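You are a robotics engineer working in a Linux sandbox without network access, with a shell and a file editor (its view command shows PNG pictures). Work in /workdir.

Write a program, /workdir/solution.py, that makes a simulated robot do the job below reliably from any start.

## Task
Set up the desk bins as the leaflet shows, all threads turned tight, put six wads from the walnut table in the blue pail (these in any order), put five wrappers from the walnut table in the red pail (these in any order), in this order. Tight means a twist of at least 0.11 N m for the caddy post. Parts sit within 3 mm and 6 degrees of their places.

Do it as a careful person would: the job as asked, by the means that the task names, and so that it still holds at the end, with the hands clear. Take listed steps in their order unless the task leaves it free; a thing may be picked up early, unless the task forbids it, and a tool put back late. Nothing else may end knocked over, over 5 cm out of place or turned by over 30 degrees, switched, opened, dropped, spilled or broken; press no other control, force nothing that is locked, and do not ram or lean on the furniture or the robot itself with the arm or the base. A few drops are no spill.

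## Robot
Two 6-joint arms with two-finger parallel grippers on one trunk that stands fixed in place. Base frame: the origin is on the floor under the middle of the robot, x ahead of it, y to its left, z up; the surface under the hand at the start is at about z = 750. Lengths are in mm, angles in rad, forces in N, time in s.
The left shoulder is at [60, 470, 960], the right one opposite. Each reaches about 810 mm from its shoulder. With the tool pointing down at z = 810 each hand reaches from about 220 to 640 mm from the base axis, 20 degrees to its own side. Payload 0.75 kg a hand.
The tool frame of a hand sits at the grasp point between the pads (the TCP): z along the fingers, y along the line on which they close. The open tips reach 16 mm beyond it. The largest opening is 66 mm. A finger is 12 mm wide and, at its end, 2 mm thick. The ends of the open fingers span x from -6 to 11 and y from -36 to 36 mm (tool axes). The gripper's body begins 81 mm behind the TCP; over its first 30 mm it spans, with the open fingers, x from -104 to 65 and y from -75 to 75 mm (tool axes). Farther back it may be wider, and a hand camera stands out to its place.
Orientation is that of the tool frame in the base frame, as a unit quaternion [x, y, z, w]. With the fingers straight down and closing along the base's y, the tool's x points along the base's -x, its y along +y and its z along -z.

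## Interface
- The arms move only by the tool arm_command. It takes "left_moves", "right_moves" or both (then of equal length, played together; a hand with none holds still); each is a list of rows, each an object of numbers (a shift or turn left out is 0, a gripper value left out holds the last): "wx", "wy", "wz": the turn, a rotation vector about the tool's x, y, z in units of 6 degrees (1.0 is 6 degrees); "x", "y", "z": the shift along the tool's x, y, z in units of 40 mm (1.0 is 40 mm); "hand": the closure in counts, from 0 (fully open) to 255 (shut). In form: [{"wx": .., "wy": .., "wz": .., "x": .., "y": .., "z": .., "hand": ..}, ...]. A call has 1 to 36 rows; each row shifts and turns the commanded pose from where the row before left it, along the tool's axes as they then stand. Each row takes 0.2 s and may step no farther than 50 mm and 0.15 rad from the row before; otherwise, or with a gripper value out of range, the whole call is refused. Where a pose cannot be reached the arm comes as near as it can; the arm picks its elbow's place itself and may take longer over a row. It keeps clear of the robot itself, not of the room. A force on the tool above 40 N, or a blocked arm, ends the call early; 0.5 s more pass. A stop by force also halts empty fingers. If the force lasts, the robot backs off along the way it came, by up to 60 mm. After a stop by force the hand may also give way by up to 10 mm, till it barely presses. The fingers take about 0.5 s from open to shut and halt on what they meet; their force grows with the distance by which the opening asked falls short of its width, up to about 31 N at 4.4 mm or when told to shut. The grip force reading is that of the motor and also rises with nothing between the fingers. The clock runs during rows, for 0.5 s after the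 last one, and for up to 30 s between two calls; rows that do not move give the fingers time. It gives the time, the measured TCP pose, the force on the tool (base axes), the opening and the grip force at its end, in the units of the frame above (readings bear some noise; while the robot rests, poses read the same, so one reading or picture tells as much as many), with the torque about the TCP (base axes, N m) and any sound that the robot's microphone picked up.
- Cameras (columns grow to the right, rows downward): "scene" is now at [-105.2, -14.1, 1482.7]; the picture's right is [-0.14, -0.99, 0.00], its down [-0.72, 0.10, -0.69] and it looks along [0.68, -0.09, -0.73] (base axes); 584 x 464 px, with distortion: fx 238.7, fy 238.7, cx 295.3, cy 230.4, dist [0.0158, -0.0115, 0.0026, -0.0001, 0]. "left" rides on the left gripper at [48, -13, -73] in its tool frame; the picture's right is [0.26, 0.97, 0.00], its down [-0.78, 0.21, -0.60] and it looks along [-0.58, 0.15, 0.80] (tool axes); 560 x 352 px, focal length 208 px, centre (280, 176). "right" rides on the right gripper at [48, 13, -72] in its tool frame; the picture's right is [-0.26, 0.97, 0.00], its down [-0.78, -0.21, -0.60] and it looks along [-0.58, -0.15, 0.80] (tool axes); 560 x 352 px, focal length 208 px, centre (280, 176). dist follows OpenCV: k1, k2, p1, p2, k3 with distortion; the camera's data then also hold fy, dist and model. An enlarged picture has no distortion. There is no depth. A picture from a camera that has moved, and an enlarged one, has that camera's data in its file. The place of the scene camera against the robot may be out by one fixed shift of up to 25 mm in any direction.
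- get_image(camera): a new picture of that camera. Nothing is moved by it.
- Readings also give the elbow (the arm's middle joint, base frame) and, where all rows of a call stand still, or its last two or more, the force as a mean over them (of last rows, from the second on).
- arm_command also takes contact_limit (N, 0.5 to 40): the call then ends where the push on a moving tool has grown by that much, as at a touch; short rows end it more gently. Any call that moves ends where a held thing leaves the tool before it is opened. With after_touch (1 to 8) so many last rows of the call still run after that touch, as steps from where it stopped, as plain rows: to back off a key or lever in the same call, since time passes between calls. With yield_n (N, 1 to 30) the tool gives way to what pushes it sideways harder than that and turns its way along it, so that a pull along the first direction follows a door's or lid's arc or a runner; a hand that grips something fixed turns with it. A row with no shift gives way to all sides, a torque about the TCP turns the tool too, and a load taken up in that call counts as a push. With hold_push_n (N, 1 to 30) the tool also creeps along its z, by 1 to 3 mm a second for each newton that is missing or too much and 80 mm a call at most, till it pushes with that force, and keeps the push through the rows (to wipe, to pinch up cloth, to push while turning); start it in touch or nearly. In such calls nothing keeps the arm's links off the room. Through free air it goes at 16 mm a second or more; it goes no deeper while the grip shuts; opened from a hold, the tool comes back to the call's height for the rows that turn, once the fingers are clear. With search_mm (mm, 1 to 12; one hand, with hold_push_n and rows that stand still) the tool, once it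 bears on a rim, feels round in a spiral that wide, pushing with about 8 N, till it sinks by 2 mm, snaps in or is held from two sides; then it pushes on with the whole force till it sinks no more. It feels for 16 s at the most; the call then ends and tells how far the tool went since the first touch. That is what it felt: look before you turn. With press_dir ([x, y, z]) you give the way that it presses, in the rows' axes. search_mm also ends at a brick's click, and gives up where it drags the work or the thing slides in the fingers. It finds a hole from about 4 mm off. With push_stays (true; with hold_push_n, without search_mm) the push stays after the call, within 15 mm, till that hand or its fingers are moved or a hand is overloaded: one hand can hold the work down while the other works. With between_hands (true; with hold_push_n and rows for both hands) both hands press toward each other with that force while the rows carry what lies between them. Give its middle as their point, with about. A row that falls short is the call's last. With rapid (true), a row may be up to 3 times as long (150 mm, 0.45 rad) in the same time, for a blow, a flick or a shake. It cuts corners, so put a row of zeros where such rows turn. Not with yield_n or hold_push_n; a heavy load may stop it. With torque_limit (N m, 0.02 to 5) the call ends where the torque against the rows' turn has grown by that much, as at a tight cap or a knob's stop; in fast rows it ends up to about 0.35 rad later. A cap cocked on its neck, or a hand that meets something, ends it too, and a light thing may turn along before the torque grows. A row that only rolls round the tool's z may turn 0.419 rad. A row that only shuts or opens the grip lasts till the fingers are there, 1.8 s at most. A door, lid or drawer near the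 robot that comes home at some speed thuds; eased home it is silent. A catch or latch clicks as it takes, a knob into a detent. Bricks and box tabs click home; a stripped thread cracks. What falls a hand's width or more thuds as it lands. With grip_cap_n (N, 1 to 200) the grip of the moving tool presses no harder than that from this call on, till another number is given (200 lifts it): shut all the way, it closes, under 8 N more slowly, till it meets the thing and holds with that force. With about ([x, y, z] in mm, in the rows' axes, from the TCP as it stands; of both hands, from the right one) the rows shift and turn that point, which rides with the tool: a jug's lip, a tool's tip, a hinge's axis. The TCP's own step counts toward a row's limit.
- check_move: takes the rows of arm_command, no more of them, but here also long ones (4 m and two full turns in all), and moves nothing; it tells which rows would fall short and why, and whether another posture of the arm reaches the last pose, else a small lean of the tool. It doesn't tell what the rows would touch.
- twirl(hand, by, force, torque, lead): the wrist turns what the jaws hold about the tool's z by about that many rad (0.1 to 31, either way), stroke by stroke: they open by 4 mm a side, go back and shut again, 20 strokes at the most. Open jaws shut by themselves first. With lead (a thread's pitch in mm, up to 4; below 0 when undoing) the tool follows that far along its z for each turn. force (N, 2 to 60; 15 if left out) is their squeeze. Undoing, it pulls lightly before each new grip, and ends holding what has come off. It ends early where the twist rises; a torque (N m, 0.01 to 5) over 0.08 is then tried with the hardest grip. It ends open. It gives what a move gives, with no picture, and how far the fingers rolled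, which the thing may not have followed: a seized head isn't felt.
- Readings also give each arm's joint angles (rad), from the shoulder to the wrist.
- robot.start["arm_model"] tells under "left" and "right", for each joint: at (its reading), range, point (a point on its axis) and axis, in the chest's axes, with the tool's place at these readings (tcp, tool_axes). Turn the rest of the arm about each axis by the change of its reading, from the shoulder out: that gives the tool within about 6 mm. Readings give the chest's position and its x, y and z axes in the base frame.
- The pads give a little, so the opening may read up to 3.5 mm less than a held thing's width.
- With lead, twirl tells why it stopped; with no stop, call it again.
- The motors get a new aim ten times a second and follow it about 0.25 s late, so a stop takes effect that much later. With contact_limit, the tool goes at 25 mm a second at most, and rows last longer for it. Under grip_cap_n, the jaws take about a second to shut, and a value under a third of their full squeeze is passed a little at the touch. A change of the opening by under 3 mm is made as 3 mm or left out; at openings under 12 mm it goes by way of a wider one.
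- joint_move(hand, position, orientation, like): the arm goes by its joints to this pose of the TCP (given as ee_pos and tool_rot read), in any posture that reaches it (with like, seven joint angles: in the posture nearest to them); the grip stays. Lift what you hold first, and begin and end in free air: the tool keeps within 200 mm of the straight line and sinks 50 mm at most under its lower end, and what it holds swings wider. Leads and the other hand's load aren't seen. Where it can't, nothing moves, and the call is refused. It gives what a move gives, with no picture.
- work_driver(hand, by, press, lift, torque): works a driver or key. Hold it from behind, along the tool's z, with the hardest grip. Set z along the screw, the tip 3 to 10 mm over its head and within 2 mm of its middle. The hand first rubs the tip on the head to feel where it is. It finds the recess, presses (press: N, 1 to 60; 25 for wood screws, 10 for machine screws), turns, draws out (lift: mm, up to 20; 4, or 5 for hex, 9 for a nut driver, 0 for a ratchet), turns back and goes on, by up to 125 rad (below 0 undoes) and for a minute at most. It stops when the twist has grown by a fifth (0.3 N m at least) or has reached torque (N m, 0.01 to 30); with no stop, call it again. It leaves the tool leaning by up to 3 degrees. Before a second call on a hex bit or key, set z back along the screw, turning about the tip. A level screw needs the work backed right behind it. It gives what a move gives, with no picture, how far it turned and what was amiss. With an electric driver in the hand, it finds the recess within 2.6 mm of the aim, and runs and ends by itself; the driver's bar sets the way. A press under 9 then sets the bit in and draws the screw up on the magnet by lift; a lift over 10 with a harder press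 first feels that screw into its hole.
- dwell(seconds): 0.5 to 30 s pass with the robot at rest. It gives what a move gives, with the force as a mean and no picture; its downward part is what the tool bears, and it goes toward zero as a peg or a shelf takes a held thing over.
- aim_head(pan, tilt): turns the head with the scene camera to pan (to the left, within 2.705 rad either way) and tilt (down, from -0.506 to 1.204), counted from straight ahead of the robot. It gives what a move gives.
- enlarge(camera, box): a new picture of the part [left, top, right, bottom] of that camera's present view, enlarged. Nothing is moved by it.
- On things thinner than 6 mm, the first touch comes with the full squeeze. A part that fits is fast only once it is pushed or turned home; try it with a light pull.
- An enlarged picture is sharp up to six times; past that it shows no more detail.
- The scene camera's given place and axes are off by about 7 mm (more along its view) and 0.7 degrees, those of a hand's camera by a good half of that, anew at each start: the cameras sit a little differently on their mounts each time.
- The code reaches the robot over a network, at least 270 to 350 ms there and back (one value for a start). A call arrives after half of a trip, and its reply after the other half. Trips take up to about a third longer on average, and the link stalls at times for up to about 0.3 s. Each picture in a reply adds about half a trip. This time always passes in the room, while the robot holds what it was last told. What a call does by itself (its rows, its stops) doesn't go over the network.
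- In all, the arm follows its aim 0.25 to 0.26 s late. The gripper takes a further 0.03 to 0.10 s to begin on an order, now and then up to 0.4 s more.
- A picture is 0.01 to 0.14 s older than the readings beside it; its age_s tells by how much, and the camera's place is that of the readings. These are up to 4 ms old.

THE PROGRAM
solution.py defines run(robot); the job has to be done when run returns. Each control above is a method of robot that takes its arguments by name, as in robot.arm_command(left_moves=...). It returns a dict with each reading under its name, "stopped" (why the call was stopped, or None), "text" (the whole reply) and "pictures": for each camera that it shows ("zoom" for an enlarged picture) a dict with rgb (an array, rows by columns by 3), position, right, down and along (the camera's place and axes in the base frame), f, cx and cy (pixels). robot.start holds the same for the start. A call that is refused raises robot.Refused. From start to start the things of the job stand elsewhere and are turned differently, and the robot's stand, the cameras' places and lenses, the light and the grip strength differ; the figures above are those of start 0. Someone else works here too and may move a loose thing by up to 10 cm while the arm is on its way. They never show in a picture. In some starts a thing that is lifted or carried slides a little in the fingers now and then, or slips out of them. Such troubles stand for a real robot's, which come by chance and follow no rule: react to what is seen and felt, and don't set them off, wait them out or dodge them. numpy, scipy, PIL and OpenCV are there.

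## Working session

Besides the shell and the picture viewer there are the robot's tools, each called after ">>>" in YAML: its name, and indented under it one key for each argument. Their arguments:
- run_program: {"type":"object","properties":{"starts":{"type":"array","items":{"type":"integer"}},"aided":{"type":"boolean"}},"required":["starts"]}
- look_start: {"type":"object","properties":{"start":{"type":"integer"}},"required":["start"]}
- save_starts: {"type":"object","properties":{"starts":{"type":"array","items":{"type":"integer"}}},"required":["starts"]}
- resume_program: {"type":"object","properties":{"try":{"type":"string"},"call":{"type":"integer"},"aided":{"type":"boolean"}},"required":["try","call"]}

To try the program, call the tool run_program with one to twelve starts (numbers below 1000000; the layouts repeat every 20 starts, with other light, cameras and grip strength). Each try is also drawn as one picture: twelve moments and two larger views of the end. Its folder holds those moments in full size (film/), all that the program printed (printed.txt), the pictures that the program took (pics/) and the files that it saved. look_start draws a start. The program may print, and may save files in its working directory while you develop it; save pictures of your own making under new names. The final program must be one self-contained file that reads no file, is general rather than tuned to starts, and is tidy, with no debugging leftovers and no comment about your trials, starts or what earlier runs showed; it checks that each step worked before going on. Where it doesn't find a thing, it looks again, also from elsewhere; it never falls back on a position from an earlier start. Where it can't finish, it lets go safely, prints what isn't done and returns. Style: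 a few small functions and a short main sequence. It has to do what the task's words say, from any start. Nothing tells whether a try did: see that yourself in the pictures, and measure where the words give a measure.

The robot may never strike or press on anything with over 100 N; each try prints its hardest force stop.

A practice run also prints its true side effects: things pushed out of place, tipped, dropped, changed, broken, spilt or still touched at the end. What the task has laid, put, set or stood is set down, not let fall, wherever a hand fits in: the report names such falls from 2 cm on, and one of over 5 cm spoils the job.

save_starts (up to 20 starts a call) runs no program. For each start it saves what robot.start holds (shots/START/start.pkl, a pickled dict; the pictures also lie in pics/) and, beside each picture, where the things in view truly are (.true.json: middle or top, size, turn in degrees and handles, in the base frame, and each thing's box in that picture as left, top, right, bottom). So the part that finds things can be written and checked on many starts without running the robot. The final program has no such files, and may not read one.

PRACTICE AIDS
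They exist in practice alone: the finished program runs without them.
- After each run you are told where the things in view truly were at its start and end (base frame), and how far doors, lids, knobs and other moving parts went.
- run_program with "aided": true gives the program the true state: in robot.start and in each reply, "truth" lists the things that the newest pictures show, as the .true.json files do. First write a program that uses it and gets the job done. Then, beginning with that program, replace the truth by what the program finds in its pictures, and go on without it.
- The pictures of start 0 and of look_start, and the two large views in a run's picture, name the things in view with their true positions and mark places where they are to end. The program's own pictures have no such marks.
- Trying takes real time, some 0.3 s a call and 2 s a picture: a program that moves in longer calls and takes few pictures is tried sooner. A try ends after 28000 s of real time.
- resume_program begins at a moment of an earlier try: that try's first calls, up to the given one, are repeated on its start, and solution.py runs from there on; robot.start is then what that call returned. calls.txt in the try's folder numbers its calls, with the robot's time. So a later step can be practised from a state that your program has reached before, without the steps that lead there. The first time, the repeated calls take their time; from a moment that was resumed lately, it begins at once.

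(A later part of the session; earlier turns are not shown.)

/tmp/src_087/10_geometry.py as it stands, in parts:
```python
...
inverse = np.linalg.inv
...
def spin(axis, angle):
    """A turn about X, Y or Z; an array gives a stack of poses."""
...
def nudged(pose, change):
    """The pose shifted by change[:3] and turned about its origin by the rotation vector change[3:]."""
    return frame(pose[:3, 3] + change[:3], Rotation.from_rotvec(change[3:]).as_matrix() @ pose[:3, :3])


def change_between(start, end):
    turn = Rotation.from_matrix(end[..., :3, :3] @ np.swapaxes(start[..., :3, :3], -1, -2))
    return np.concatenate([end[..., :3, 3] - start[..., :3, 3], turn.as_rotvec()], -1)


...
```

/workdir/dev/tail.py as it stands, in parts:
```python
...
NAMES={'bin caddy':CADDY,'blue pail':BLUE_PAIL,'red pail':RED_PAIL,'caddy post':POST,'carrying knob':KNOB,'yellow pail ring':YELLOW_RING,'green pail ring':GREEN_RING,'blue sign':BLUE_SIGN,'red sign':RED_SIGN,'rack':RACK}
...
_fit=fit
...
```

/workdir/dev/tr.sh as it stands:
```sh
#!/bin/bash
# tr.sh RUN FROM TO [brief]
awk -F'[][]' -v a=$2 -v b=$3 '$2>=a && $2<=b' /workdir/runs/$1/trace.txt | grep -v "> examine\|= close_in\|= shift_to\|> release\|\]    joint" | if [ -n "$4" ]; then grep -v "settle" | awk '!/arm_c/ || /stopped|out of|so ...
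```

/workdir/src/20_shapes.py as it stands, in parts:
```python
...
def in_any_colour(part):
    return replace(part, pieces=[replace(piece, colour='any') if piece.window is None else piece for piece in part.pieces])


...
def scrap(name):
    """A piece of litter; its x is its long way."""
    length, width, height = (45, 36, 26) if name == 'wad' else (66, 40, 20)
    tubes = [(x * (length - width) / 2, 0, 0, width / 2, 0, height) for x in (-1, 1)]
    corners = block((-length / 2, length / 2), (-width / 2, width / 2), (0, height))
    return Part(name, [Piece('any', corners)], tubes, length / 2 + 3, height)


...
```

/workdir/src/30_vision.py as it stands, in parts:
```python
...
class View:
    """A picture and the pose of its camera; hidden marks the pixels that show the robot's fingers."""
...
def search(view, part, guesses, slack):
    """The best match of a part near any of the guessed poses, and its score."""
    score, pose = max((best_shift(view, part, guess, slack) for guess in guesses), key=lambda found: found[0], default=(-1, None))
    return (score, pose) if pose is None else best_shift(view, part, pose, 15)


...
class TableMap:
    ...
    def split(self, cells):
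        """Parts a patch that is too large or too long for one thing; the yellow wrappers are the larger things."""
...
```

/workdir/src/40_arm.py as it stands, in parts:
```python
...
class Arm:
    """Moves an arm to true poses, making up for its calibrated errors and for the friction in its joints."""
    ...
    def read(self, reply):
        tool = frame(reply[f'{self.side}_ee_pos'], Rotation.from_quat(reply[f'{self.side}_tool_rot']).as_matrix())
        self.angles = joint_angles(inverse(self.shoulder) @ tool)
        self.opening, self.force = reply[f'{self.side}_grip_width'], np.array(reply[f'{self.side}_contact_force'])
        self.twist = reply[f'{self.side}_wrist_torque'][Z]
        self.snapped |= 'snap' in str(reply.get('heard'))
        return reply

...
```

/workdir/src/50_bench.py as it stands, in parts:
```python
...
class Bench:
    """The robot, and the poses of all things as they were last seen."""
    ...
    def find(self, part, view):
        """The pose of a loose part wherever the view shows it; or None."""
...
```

```bash
cd /workdir && W=170 dev/tr.sh 090_start161 800 880 | grep -v "trim\|weigh\|settle" | cut -c1-170 | grep -n "slipped\|>\|=\|n=3[0-9]\|n=2[0-9]" | head -50;  W=390 dev/pic.py 090_start161:1470,1469,1468,1184,1198,1258 3
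```

```text
1:[800] arm_c l n=6 p=[352. 82. 915.7] F=[-0.3 -0.2 -3.6] w=39.5 T=-0.02 t=1346.7
2:[801] arm_c l n=1 p=[352. 82.1 916.4] F=[ 0. 0.3 -1.7] w=66.0 T=-0.01 t=1347.9
5:[801] > close_in left wad . <[ 0. 0. 18.5] y180.0 t0.0>
6:[802] arm_c l n=16 p=[415.8 353.7 833.9] F=[ 0.7 -0.6 1.6] w=66.0 T=0.0 t=1352.2
7:[803] = examine left wad -> True 0.0s
8:[804] arm_c l n=3 p=[421.7 354.1 797. ] F=[-1.2 0.7 0.8] w=66.0 T=-0.03 t=1354.2
9:[805] arm_c l n=4 {'contact_limit': 10} p=[420.6 355. 768.7] F=[1.1 0.2 2.1] w=66.0 T=0.04 t=1356.3
10:[806] arm_c l n=1 p=[420.6 355.1 766.6] F=[ 0.4 -0.6 1.7] w=66.0 T=0.02 t=1357.3
11:[807] arm_c l n=1 p=[420.7 355.2 766.2] F=[ 0.2 -0.5 8.1] w=66.0 T=0.02 t=1358.5
12:[808] arm_c l n=1 {'grip_cap_n': 12} p=[419. 357.2 766.3] F=[-5.1 1.8 10.7] w=38.5 T=0.0 t=1364.2
13:[809] arm_c l n=1 p=[419.2 356.9 766.4] F=[-1.4 0. 3.1] w=37.4 T=0.05 t=1365.3
14:[810] arm_c l n=1 {'grip_cap_n': 20} p=[419.3 357.3 766.4] F=[-0.1 -0.3 2.7] w=35.1 T=0.05 t=1366.4
15:[811] arm_c l n=4 p=[417.6 357.6 779. ] F=[ 0.3 0.3 -2.6] w=35.0 T=0.03 t=1368.0
16:[811] > put_in_pail left blue pail
17:[811] > way_into left blue pail 45.00
18:[811] = way_into left blue pail 45.00 -> (a(18, 6),<[357.9 76.7 882. ] y127.1 t8.0>,.) 0.5s
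19:[812] arm_c l n=17 p=[419.5 172.4 917.1] F=[ 1.6 -1.9 -1.3] w=6.9 T=0.0 t=1372.6 heard: thud stopped in row 15 (left hand): the held thing left the tool
20:[813] arm_c l n=1 p=[419.7 172.2 917.1] F=[ 2.7 -0.9 0.9] w=23.0 T=-0.02 t=1373.9
21:[814] arm_c l n=4 p=[415.4 175.7 958.8] F=[ 0.6 -0.4 -3. ] w=23.0 T=-0.01 t=1375.5
22:[814] ! put_in_pail the wad has slipped out of the fingers
23:[814] ## trouble bin_piece wad blue pail : the wad has slipped out of the fingers
25:[814] > recover
26:[815] arm_c l n=11 p=[ 282.3 519. 1080.5] F=[3.1 0.8 1.6] w=23.0 T=0.03 t=1378.5
27:[820] fit caddy <[343. -3.1 750. ] y-90.7 t0.0> d [0.3 0.1 0. 0. 0. 0.1] share 0.62
28:[820] > close_in left wad . <[ 5. 0. 20.3] y-15.0 t20.0>
29:[821] arm_c l n=1 p=[ 280. 520.2 1077.7] F=[ 1.2 -0.1 1.6] w=65.9 T=-0.02 t=1383.8
30:[822] arm_c l n=15 p=[317.9 224.4 836. ] F=[ 0.5 -0.8 1.3] w=65.9 T=-0.07 t=1387.6
31:[823] = examine left wad -> True 0.1s
32:[824] arm_c l n=3 p=[311.7 214.9 797.6] F=[-0.2 0.1 2.2] w=65.9 T=-0.08 t=1389.6
33:[825] arm_c l n=4 {'contact_limit': 10} p=[309.7 205. 771.2] F=[-2.1 2.3 2.5] w=65.9 T=-0.1 t=1391.7
34:[826] arm_c l n=1 p=[309.8 204.7 770.3] F=[-2.4 2.7 4.4] w=66.0 T=-0.11 t=1392.8
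35:[827] arm_c l n=1 p=[309.9 204.6 770.2] F=[-5.4 6.7 12.1] w=66.0 T=-0.13 t=1393.8
36:[828] arm_c l n=1 {'grip_cap_n': 12} p=[310.4 203.2 770.2] F=[-4.6 4.2 17.1] w=35.9 T=0.03 t=1399.8
37:[829] arm_c l n=1 p=[311. 202.2 770.5] F=[ 0.1 -0.4 -1.6] w=31.2 T=-0.01 t=1401.0
38:[830] arm_c l n=1 {'grip_cap_n': 20} p=[311.1 202.6 770.4] F=[ 0. 0.1 -0.8] w=29.1 T=0.06 t=1402.0
39:[831] arm_c l n=4 p=[311.5 202.7 786.6] F=[ 0.4 0.8 -3.2] w=29.1 T=0.06 t=1403.6
40:[831] > put_in_pail left blue pail
41:[831] > way_into left blue pail 39.10
42:[831] = way_into left blue pail 39.10 -> (a(18, 6),<[358. 76.8 882. ] y37.2 t0.0>,.) 0.6s
43:[832] arm_c l n=11 p=[348.9 91.3 934.1] F=[-3.5 4.2 -0.8] w=27.9 T=0.01 t=1407.2
44:[834] fit caddy <[342.9 -3. 750. ] y-90.6 t0.0> d [-0.2 0. 0. 0. -0. 0.1] share 0.68
45:[835] arm_c l n=9 p=[353.7 81.1 854.3] F=[-0.5 0.8 1.9] w=27.6 T=0.03 t=1411.1
46:[836] arm_c l n=1 p=[353.4 80.9 854. ] F=[-1.2 0.6 0.4] w=39.5 T=0.05 t=1412.3
47:[837] arm_c l n=6 p=[353.6 81. 918. ] F=[ 1.1 -0.4 -3.5] w=39.5 T=0.0 t=1414.3
48:[838] arm_c l n=1 p=[353.5 81. 919.5] F=[ 0.7 0.6 -2.6] w=65.5 T=-0.02 t=1415.5
51:[838] > close_in right wad . <[ 0. 0. 18.5] y0.0 t0.0>
52:[839] arm_c l n=20 p=[ 281.8 518.7 1081.9] F=[3.1 0.7 0.5] w=65.5 T=-0.02 t=1420.7
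53:[841] arm_c r n=1 p=[ 279.1 -519.9 1076.6] F=[-0.7 0.4 -1.2] w=66.0 T=0.0 t=1423.2
54:[842] arm_c r n=7 p=[ 395.4 -548.2 840.2] F=[-0.2 -0.3 1.7] w=66.0 T=0.04 t=1425.4
55:[843] = examine right wad -> True 0.1sTraceback (most recent call last):
  File "/workdir/dev/pic.py", line 15, in <module>
    L=[(255*(cv2.imread(P[calls.index(int(c))])/255.)**.75).astype(np.uint8)]
                          ~~~~~~~~~~~^^^^^^^^
ValueError: 1469 is not in list
```

View /tmp/m.png

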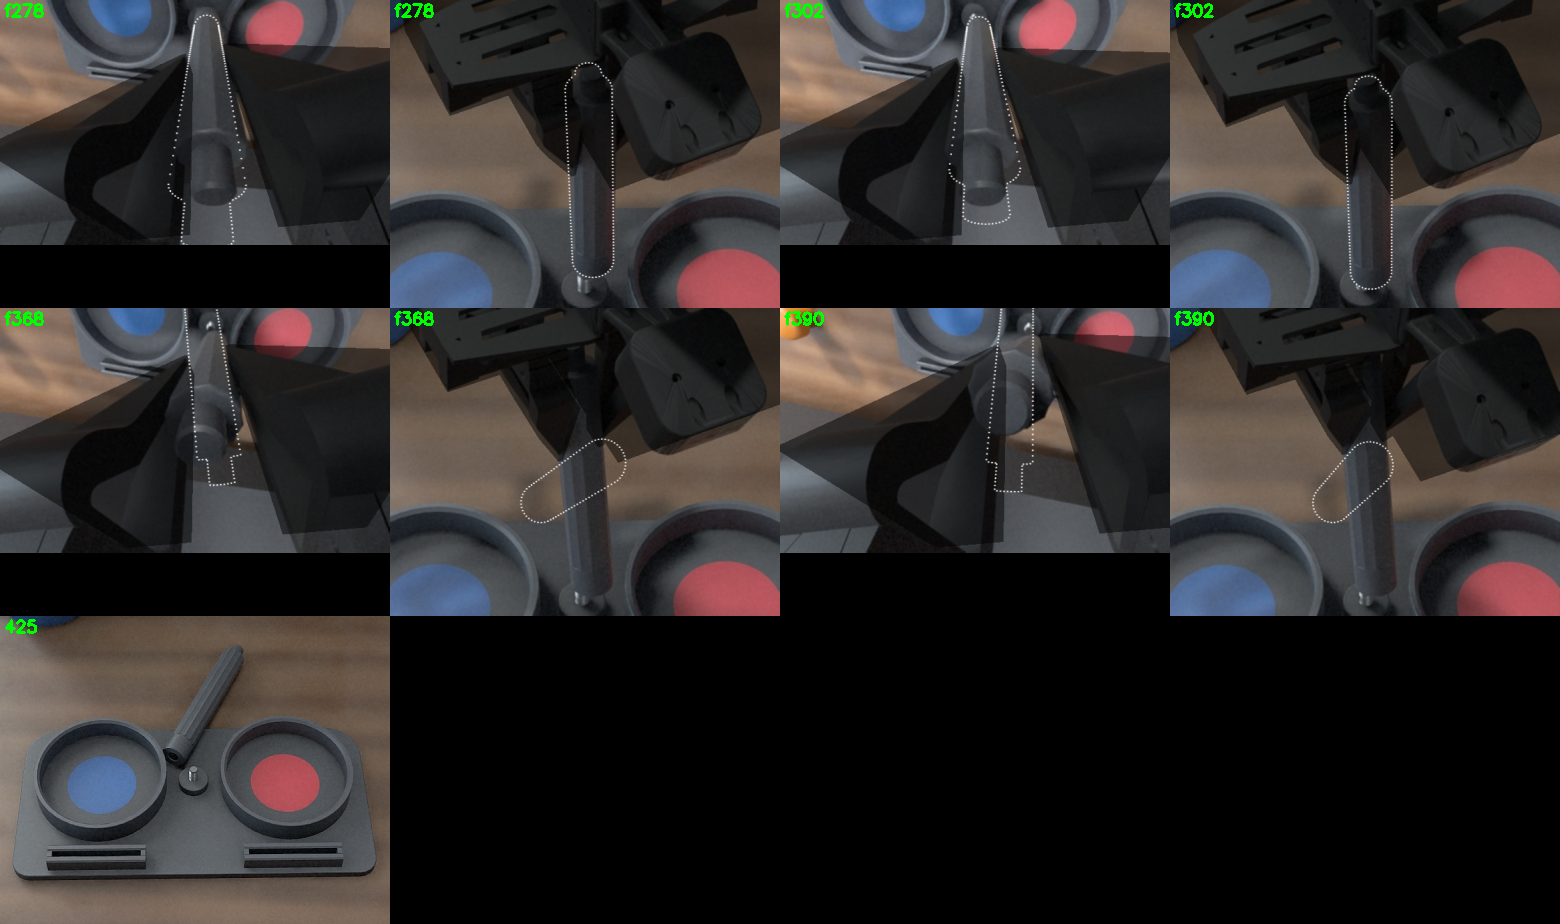

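```bash
cd /workdir && W=170 dev/tr.sh 090_start161 866 880 | grep "arm_c\|slipped" | head -12; W=170 dev/tr.sh 090_start161 880 1200 | grep "look_down_on\|examine\|rake\|##\|close_in" | head -60; W=520 dev/pic.py 090_start161:1470,1184,1198 3
```

```text
[866] arm_c r n=1 p=[ 413.3 -324.1 765.8] F=[-2. -1.1 11.1] w=66.0 T=-0.04 t=1473.3
[867] arm_c r n=1 {'grip_cap_n': 12} p=[ 413. -327. 765.6] F=[-7.4 -4.6 18.5] w=36.9 T=-0.05 t=1479.1
[868] arm_c r n=1 p=[ 413.3 -326.8 765.7] F=[1.8 1. 1.2] w=32.2 T=0.02 t=1480.1
[869] arm_c r n=1 {'grip_cap_n': 20} p=[ 413.3 -326.8 765.8] F=[ 1.7 1.1 -0.5] w=29.8 T=0.01 t=1481.2
[870] arm_c r n=4 p=[ 413.3 -326.2 781.2] F=[ 1. 0.7 -3.5] w=29.9 T=-0.01 t=1482.8
[871] arm_c r n=36 p=[538.8 -82.9 926.2] F=[-7.2 -4.5 -1.9] w=29.9 T=-0.01 t=1491.4
[872] arm_c r n=6 p=[474.8 -15.5 926.9] F=[0.2 0.1 1.9] w=20.3 T=0.01 t=1493.0 stopped in row 3 (right hand): the held thing left the tool
[873] arm_c r n=1 p=[474.5 -15.9 928. ] F=[-4.8 -4.6 -1.7] w=36.0 T=-0.02 t=1494.2 heard: thud
[874] arm_c r n=4 p=[465.9 -25.2 965.9] F=[ 1.7 2.4 -2.2] w=36.0 T=0.01 t=1495.8
[874] ! put_in_pail the wad has slipped out of the fingers
[874] ## trouble bin_piece wad blue pail : the wad has slipped out of the fingers
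[875] arm_c r n=16 p=[ 281.4 -518.2 1079. ] F=[ 1.9 -1.1 1.7] w=36.0 T=-0.03 t=1499.8
[880] > close_in right wad . <[ 5. 0. 18.5] y0.0 t0.0>
[883] = examine right wad -> True 0.1s
[905] > look_down_on <[520. 0. 750.] y0.0 t0.0>
[907] > rake_free wad
[909] = examine left wad -> True 0.0s
[909] = rake_free wad -> False 11.7s
[909] > look_down_on <[340. 290. 750.] y0.0 t0.0>
[911] > rake_free wad
[913] = examine left wad -> True 0.0s
[913] = rake_free wad -> False 12.3s
[913] > look_down_on <[ 340. -290. 750.] y0.0 t0.0>
[917] > rake_free wad
[921] = examine left wad -> True 0.1s
[921] = rake_free wad -> False 12.8s
[921] > look_down_on <[600. 280. 750.] y0.0 t0.0>
[924] > rake_free wad
[926] = examine left wad -> True 0.0s
[926] = rake_free wad -> False 11.6s
[926] > look_down_on <[ 600. -280. 750.] y0.0 t0.0>
[930] > rake_free wad
[934] = examine left wad -> True 0.1s
[934] = rake_free wad -> False 12.4s
[934] > look_down_on <[360. 540. 750.] y0.0 t0.0>
[936] > rake_free wad
[938] = examine left wad -> True 0.0s
[938] = rake_free wad -> False 12.0s
[938] > look_down_on <[ 360. -540. 750.] y0.0 t0.0>
[942] > rake_free wad
[946] = examine left wad -> True 0.0s
[946] = rake_free wad -> False 13.9s
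[946] > look_down_on <[620. 540. 750.] y0.0 t0.0>
[949] > rake_free wad
[952] = examine left wad -> True 0.0s
[952] = rake_free wad -> False 11.3s
[952] > look_down_on <[ 620. -540. 750.] y0.0 t0.0>
[956] > rake_free wad
[960] = examine left wad -> True 0.0s
[960] = rake_free wad -> False 12.2s
[960] ## trouble bin_piece wad blue pail : no further wad is to be had
[970] > look_down_on <[520. 0. 750.] y0.0 t0.0>
[972] > rake_free wad
[974] = examine left wad -> True 0.1s
[974] = rake_free wad -> False 13.7s
[974] > look_down_on <[340. 290. 750.] y0.0 t0.0>
[976] > rake_free wad
[978] = examine left wad -> True 0.1s
[978] = rake_free wad -> False 12.7s
[978] > look_down_on <[ 340. -290. 750.] y0.0 t0.0>
[982] > rake_free wad
[986] = examine left wad -> True 0.0s
[986] = rake_free wad -> False 12.5s
[986] > look_down_on <[600. 280. 750.] y0.0 t0.0>
[988] > rake_free wad
[990] = examine left wad -> True 0.0s
[990] = rake_free wad -> False 11.6s
[990] > look_down_on <[ 600. -280. 750.] y0.0 t0.0>
[994] > rake_free wad
[998] = examine left wad -> True 0.0s
[998] = rake_free wad -> False 11.8s
[998] > look_down_on <[360. 540. 750.] y0.0 t0.0>
```

View /tmp/m.png

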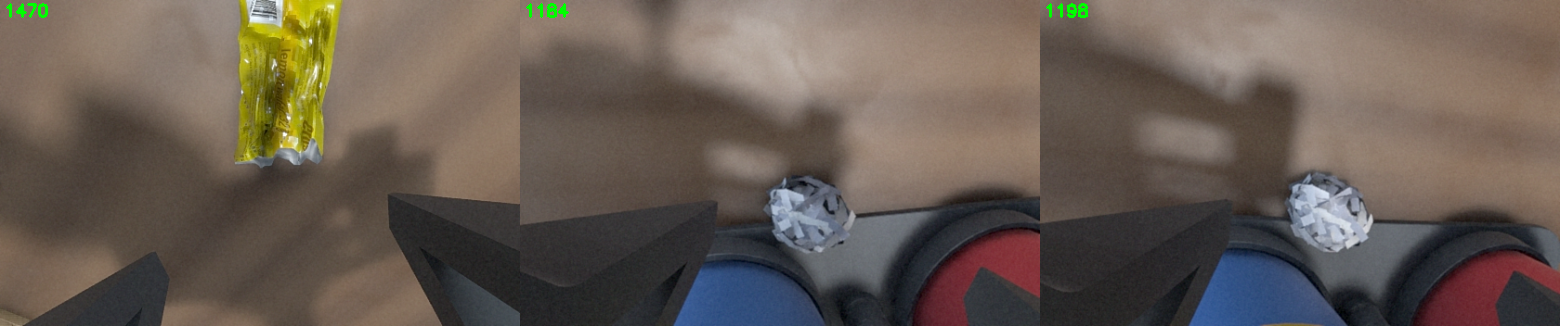

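```bash
cd /workdir && cat dev/post.py | head -40; sed -n 60,108p src/20_shapes.py; cat src/10_geometry.py | sed -n 1,200p | grep -n "^def \|^[A-Z]"
```

```text
import glob,re,sys,numpy as np
for d in sorted(sum((glob.glob(f'runs/{a}*_start*') for a in sys.argv[1:]),[])):
    try: L=open(d+'/trace.txt').read().split('\n')
    except: continue
    P=lambda l:np.array(re.search(r'p=\[([^]]*)\]',l)[1].split(),float)
    for i,l in enumerate(L):
        if 'is_down post True' in l:
            h=float(re.search(r'True ([-\d.]+)',l)[1]);p0=P([x for x in L[:i] if 'arm_c' in x][-1]);out=[]
            for x in L[i:]:
                if 'checkpoint' in x or '= tighten' in x and float(x.split('->')[1].split()[0])>.16: break
                if 'arm_c' in x: out.append((x,P(x)-p0))
            rolls=[(h+p[2],np.hypot(*p[:2]),'s' if 'stopped' in x else '') for x,p in out if 'torque_limit' in x]
            print(d[5:],re.search(r'\[[^]]*\] w',l)[0][:12],f'h={h:.1f} push={h+out[1][1][2]:.1f} dxy={np.hypot(*out[1][1][:2]):.1f} rolls',' '.join(f'{a:.1f}/{b:.0f}{c}' for a,b,c in rolls[:7]),f'end={h+out[-1][1][2]:.1f}')


def caddy_pieces():
    pieces = with_lit_top(np.vstack([lathe((14.8, 0), (14.8, PLATE), x=x, y=y) for x in (-135, 135) for y in (-58.8, 58.8)]))
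    for x in (-WELL_X, WELL_X):
        pieces += with_lit_top(block((x - 40, x + 40), (SLOT_Y - 7.5, SLOT_Y + 7.5), (PLATE, SLOT_TOP)))
    for colour, x in (('blue', -WELL_X), ('red', WELL_X)):
        pieces += with_lit_top(lathe((56.8, PLATE), (56.8, WELL_TOP), x=x, y=WELL_Y))
        pieces.append(Piece(colour, circle(30, PLATE + 0.4, x, WELL_Y), window=circle(51, WELL_TOP, x, WELL_Y)))
    return pieces


def caddy_tubes():
    tubes = [(x, y, 0, 42, 0, PLATE) for x in (-112, -56, 0, 56, 112) for y in (-36, 36)] + [(0, WELL_Y, 0, 5, 0, 30)]
    for x in (-WELL_X, WELL_X):
        tubes += [(x, WELL_Y, 54.5, 2.5, 0, 30)] + [(x + along, SLOT_Y, 0, 8, 0, 22) for along in (-33, -16, 0, 16, 33)]
    return tubes


def pail(colour):
    tubes = [(0, 0, 50.5, 2, 0, 45), (0, 0, 53.5, 2, 45, 85), (0, 0, 56.2, 1.8, 85, 120)]
    return Part(f'{colour} pail', [Piece(colour, lathe((46, 0), (49, 2.7), (58, 120)))], tubes, 58, 120)


def ring(colour):
    pieces = [Piece(colour, lathe((62.8, 0), (62.8, 10.3), (61, 15.5))),
              Piece(colour, circle(52.4, 15), window=circle(58, 0), hole=True)]
    return Part(f'{colour} ring', pieces, [(0, 0, 57.7, 5.3, 0, 16)], 63, 16)


def sign(colour):
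    return Part(f'{colour} sign', [Piece(colour, block((-34.8, 34.8), (-2, 2), (0, 41.8)))],
                [(x, 0, 0, 2, 0, 42) for x in np.linspace(-33, 33, 9)], 35, 42, 22, tuple(np.arange(-180, 0, 10) * DEG))


def scrap(name):
    """A piece of litter; its x is its long way."""
    length, width, height = (45, 36, 26) if name == 'wad' else (66, 40, 20)
    tubes = [(x * (length - width) / 2, 0, 0, width / 2, 0, height) for x in (-1, 1)]
    corners = block((-length / 2, length / 2), (-width / 2, width / 2), (0, height))
    return Part(name, [Piece('any', corners)], tubes, length / 2 + 3, height)


CADDY = Part('caddy', caddy_pieces(), caddy_tubes(), 165, 30, PLATE - 0.5)
POST = Part('post', [Piece('grey', lathe((10.9, 0), (10.9, 139))), Piece('grey', lathe((6, 139), (6, 151)))],
            [(0, 0, 0, 11.5, 0, 152)], 12, 152, 50)
KNOB = Part('knob', [Piece('orange', lathe((20, 18), (20, 27), (19, 29.3), (14, 32), (4, 34))),
                     Piece('orange', lathe((14, 0), (14, 18)))], [(0, 0, 0, 14, 0, 18), (0, 0, 0, 20, 18, 34)], 20, 34)
BLUE_PAIL, RED_PAIL = PAILS = pail('blue'), pail('red')
3:Lengths are in mm and angles in rad. Poses are 4x4 matrices in the base frame, with the table at
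15:TABLE, TABLE_X, TABLE_Y = 750.0, (205, 880), (-760, 760)
16:DEG = np.pi / 180
17:X, Y, Z = 0, 1, 2
27:def unit(vectors):
31:def wrap(angle):
35:def slide(x=0.0, y=0.0, z=0.0):
43:def spin(axis, angle):
53:def frame(origin, axes):
59:def nudged(pose, change):
64:def change_between(start, end):
69:def apply(pose, points):
74:def on_table(x, y, yaw=0.0, lift=0.0):
78:def yaw_of(pose):
82:def distance(a, b):
86:def circle(radius, z, x=0.0, y=0.0, count=72):
91:def lathe(*profile, x=0.0, y=0.0):
95:def block(*axes):
```

```bash
cd /workdir && cat > dev/pdata.py <<'EOF'
import sys,glob,re,os,pickle,numpy as np,cv2
os.chdir('/tmp');sys.path.insert(0,'/workdir');import solution as S;os.chdir('/workdir')
class U(pickle.Unpickler):
    def persistent_load(s,i): return S.NAMES[i[1]] if i[0]=='n' else None if i[0]=='r' else S.scrap(i[1])
def state(run,n):
    d=U(open(f'runs/{run}/state{n}.pkl','rb')).load();b=S.Bench.__new__(S.Bench);arms=[]
    for x in d.pop('arms'):
        a=S.Arm.__new__(S.Arm);vars(a).update(x);arms.append(a)
    vars(b).update(d);b.left,b.right=b.arms=tuple(arms);return b
def pic(run,c):
    calls=[int(l.split()[0]) for l in open(f'runs/{run}/calls.txt') if 'enlarge' in l]
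    P=sorted(glob.glob(f'runs/{run}/pics/*_zoom.png'),key=lambda f:int(os.path.basename(f).split('_')[0]))
    calls=calls[len(calls)-len(P):]
    return cv2.imread(P[calls.index(c)])[:,:,::-1].copy()
def views(run,n):
    V,guess,a,k=pickle.load(open(f'runs/{run}/fit{n:04d}.pkl','rb'));out=[]
    for j,(pose,f,c,h) in enumerate(V):
        v=S.View(dict(rgb=pic(run,n-len(V)+1+j),f=f,cx=c[0]+.5,cy=c[1]+.5),pose);v.hidden=cv2.imdecode(h,0);out.append(v)
    return out,guess
def posts(pats):
    for f in sorted(sum((glob.glob(f'runs/{p}*/trace.txt') for p in pats),[])):
        T=open(f).read();run=f.split('/')[1]
        m=re.search(r'checkpoint calibrate the arms finely (\d+)',T)
        if not m: continue
        b=state(run,m[1]);T=T[m.end():T.find('STEP set the caddy')]
        if 'put_in right' not in T: continue
        T=T[T.index('put_in right'):]
        ns=sorted({int(x) for x in re.findall(r'\[(\d+)\]\s+fit post',T)});res=re.findall(r'is_down post (\w+) ',T)
        yield run,b,ns,res
class Q: n=0;truth=None
S.SPY=Q;S.log=lambda *a:None
EOF
cat > /tmp/t.py <<'EOF'
exec(open('/workdir/dev/pdata.py').read())
from multiprocessing import Pool
def job(a):
    run,b,ns,res=a;out=[];lp=None
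    for k,n in enumerate(ns):
        try: V,guess=views(run,n)
        except Exception as e: continue
        if len(V)<2: continue
        tool=V[0].pose@S.inverse(S.nudged(b.right.mount,b.right.error[11:]))
        if lp is None: lp=S.inverse(tool)@guess
        part=S.in_any_colour(S.replace(S.POST,sunk=0.));sights=[(v,part) for v in V]
        p0,s0=S._fit(sights,tool@lp,S.IN_HAND,(4,3,2,1.2))
        R=[]
        for s in np.arange(-12,12.1,2) if '159' in run else np.arange(-6,6.1,2):
            p,sh=S._fit(sights,tool@S.spin(S.Y,s*S.DEG)@lp,S.IN_HAND,(4,3,2,1.2));R.append((sh,s,p))
        sh,s,p=max(R,key=lambda r:r[0])
        pf,sf=S._fit(sights,p,S.FREE,(4,3,2,1.2))
        d=lambda p:S.change_between(np.eye(4),S.inverse(tool)@p@S.inverse(lp))/[1,1,1,S.DEG,S.DEG,S.DEG]
        foot=lambda p:(S.inverse(tool)@p-lp)[:3,3]
        out.append(f"{run[:3]}/{run[9:]} {n} {res[k][0] if k<len(res) else '-'} now {s0:.2f} {d(p0)[:5]} | {' '.join(f'{100*r[0]:.0f}' for r in R)} | free {sf:.2f} {d(pf)[:5]} dfoot {foot(pf)-foot(p0)}")
    return out
np.set_printoptions(formatter={'float':lambda x:f'{x:.1f}'})
with Pool(6) as P:
    for o in P.map(job,list(posts(['086','090']))): print(*o,sep='\n')
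EOF
nproc; time python3 /tmp/t.py
```

```text
2
086/128 224 T now 0.70 [-1.6 -0.4 1.5 -0.9 -0.1] | 57 57 58 70 73 67 47 | free 0.71 [-2.3 -0.6 2.0 -1.2 0.7] dfoot [0.4 0.3 0.5]
086/132 230 T now 0.88 [-0.5 -0.0 2.6 -0.3 -0.1] | 59 75 80 88 85 66 66 | free 0.78 [1.1 0.4 5.4 -0.5 -0.4] dfoot [1.3 0.7 2.7]
086/133 242 T now 0.97 [-0.0 0.8 0.0 0.6 0.0] | 58 81 96 97 92 74 60 | free 0.95 [0.1 0.8 -0.1 0.7 -0.1] dfoot [-0.1 -0.1 -0.1]
086/135 288 T now 0.72 [1.8 -0.1 1.7 -0.9 -0.4] | 59 64 71 72 75 79 69 | free 0.72 [2.1 -0.0 1.6 -0.9 -0.7] dfoot [-0.2 0.1 -0.1]
086/136 287 T now 0.76 [-0.9 0.7 1.0 0.6 0.3] | 55 62 64 76 73 62 59 | free 0.63 [-4.9 -0.0 2.4 0.3 3.6] dfoot [1.4 -0.3 1.3]
086/138 281 F now 0.76 [-1.8 1.3 -0.1 0.4 0.7] | 61 70 70 76 79 77 53 | free 0.79 [-3.3 1.1 0.4 0.4 2.0] dfoot [0.7 -0.2 0.5]
086/138 292 T now 0.82 [-2.2 0.8 0.3 -0.7 -0.3] | 60 79 87 82 81 62 56 | free 0.90 [1.1 1.0 -1.0 -0.3 -3.1] dfoot [-1.1 -0.3 -1.5]
086/139 232 T now 0.78 [1.0 0.5 -0.6 -0.4 -0.1] | 61 62 72 78 74 76 71 | free 0.73 [0.5 0.5 -0.4 -0.5 0.3] dfoot [0.1 0.1 0.2]
086/140 246 T now 0.85 [-0.1 -0.1 -0.8 -0.3 0.0] | 59 75 80 85 83 70 63 | free 0.85 [-0.5 -0.1 -0.6 -0.4 0.4] dfoot [0.2 0.1 0.2]
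086/142 234 T now 0.90 [0.3 -0.4 -0.7 -0.5 -0.2] | 60 79 79 90 86 65 61 | free 0.83 [1.0 -0.3 -1.1 -0.4 -0.6] dfoot [-0.1 -0.0 -0.3]
086/143 266 T now 0.93 [0.3 0.7 -0.4 -0.7 0.1] | 58 60 86 93 79 77 77 | free 0.81 [-2.9 0.3 0.9 -1.0 2.7] dfoot [1.1 0.2 1.2]
086/145 210 T now 0.88 [-1.7 -0.1 1.5 -0.6 0.0] | 58 69 71 88 84 64 46 | free 0.88 [-2.7 -0.2 2.0 -0.7 0.9] dfoot [0.4 0.1 0.5]
086/146 190 T now 0.82 [-0.5 -0.6 0.1 -0.7 -0.1] | 59 64 75 82 78 68 57 | free 0.83 [-0.5 -0.6 0.1 -0.7 -0.1] dfoot [0.0 0.1 0.0]
090/158 253 T now 0.87 [-1.2 -0.4 1.7 -0.0 -0.1] | 79 83 88 87 83 74 64 | free 0.85 [-0.8 -0.3 1.4 0.1 -0.5] dfoot [-0.2 -0.0 -0.3]
090/159 266 F now 0.58 [-3.8 -2.8 2.1 -0.1 0.1] | 28 29 28 39 64 66 58 44 59 59 55 34 25 | free 0.65 [-6.1 -2.9 4.1 -0.6 2.4] dfoot [1.4 0.6 1.9]
090/159 278 F now 0.53 [-2.6 -0.8 4.1 0.3 0.1] | 48 30 41 46 61 46 53 50 52 52 36 27 30 | free 0.80 [-0.1 -0.5 8.8 -0.2 0.3] dfoot [2.7 1.3 4.7]
090/159 290 F now 0.51 [-0.5 -1.0 2.7 0.4 0.3] | 39 35 32 37 51 47 51 52 53 59 58 36 30 | free 0.63 [-3.6 -0.5 -8.4 -0.2 4.3] dfoot [3.4 1.5 -11.3]
090/159 302 F now 0.61 [-1.0 -0.9 0.9 -0.4 -0.0] | 28 38 48 63 57 61 61 57 44 51 32 28 20 | free 0.54 [-6.0 -3.2 2.7 -0.8 0.5] dfoot [-4.2 -1.7 1.8]
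090/159 315 F now 0.59 [-2.3 -0.5 2.1 -0.7 -0.1] | 34 43 54 53 50 60 59 64 60 37 37 33 30 | free 0.74 [-0.6 -0.9 -7.5 -1.2 -0.2] dfoot [1.5 0.4 -9.6]
090/159 328 F now 0.54 [-5.0 -0.5 -1.2 -0.2 -0.1] | 38 42 49 55 52 56 54 57 30 38 39 26 21 | free 0.65 [-0.2 -0.5 -7.5 -0.5 -2.8] dfoot [0.5 0.5 -6.4]
090/159 344 F now 0.60 [-7.0 -2.0 -3.3 -1.1 -0.3] | 48 43 43 35 51 59 60 47 36 36 24 26 23 | free 0.44 [-4.7 -1.6 -3.8 -1.3 -2.0] dfoot [-0.6 0.7 -0.5]
090/159 356 F now 0.51 [-9.0 -1.3 -4.7 -0.6 -0.2] | 58 44 38 48 63 50 51 35 33 19 22 17 26 | free 0.54 [-11.4 -4.1 -4.9 -2.6 0.6] dfoot [-1.1 0.4 -0.4]
090/159 368 F now 0.27 [-6.8 -0.5 0.6 -0.3 -0.0] | 49 48 59 44 44 35 27 26 19 19 28 25 27 | free 0.66 [-1.8 -0.4 -0.2 -2.4 -7.3] dfoot [-6.8 3.5 -1.7]
090/159 379 F now 0.19 [-2.4 1.2 -0.5 0.7 0.1] | 50 53 48 39 33 23 19 20 24 22 20 28 32 | free 0.39 [2.7 -0.4 -5.3 -0.5 -14.9] dfoot [-18.9 0.4 -8.1]
090/159 390 T now 0.31 [0.9 -1.4 -2.1 -0.1 0.1] | 46 33 26 20 13 28 31 27 36 30 31 28 29 | free 0.55 [1.7 -0.4 -4.5 -1.2 -18.1] dfoot [-28.1 2.6 -7.3]
090/160 230 T now 0.80 [0.6 0.5 -0.9 -0.7 -0.2] | 69 76 75 80 84 72 56 | free 0.78 [0.8 0.6 -1.1 -0.8 -0.4] dfoot [-0.2 0.1 -0.1]
090/161 362 T now 0.71 [0.3 -0.6 0.7 -0.5 -0.1] | 62 70 73 71 66 72 63 | free 0.64 [-0.6 -0.6 1.1 -0.7 0.9] dfoot [0.6 0.2 0.4]
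090/162 199 T now 0.91 [-2.0 -0.1 -0.1 -0.7 -0.1] | 61 74 84 91 91 78 52 | free 0.89 [-2.3 -0.2 0.1 -0.8 0.2] dfoot [0.2 0.1 0.2]
090/163 247 T now 0.70 [0.1 1.4 1.1 0.3 -0.0] | 55 67 77 70 65 60 46 | free 0.72 [0.7 1.5 0.9 0.4 -0.5] dfoot [-0.1 -0.0 -0.2]
090/164 327 T now 0.85 [0.3 -0.0 -0.2 0.2 0.2] | 50 67 78 85 88 68 49 | free 0.86 [-0.2 -0.1 0.1 0.2 0.7] dfoot [0.2 0.0 0.2]
090/165 223 T now 0.86 [-0.0 -0.5 1.6 0.1 -0.0] | 55 72 78 86 85 65 55 | free 0.84 [0.1 -0.5 1.5 0.1 -0.1] dfoot [-0.1 -0.0 -0.1]
090/166 219 F now 0.87 [2.2 0.4 -1.9 0.4 -0.0] | 59 70 84 87 80 74 75 | free 0.86 [-0.5 -0.0 -2.0 0.1 1.7] dfoot [0.1 -0.1 -0.1]
090/166 231 T now 0.82 [0.2 -0.1 -2.2 -0.3 -0.0] | 54 73 95 82 75 74 58 | free 0.82 [0.2 -0.0 -2.2 -0.3 -0.1] dfoot [0.0 0.0 -0.0]
090/167 284 T now 0.82 [-0.3 -1.0 -0.4 -0.5 0.0] | 58 66 80 82 83 77 63 | free 0.84 [-1.3 -1.2 -0.0 -0.8 0.9] dfoot [0.3 0.1 0.3]
090/168 229 T now 0.82 [-1.9 0.6 -0.1 -0.5 0.0] | 58 65 69 82 82 77 44 | free 0.79 [-3.5 0.6 2.8 -1.3 2.1] dfoot [1.7 1.1 2.9]
090/169 210 T now 0.68 [-0.2 0.7 1.1 -0.6 -0.1] | 53 70 71 68 68 60 55 | free 0.66 [-0.5 0.7 1.2 -0.7 0.2] dfoot [0.2 0.1 0.1]
real	0m5.105s
user	0m7.393s
sys	0m0.259s
```

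```bash
cd /workdir && W=560 dev/pic.py 090_start159:f266,f290,f315 090_start160:f230 4 && python3 -c "
import cv2;im=cv2.imread('/tmp/m.png');cv2.imwrite('/tmp/m.png',cv2.resize(im,None,fx=.85,fy=.85,interpolation=cv2.INTER_AREA))"
```

```text
(no output)
```

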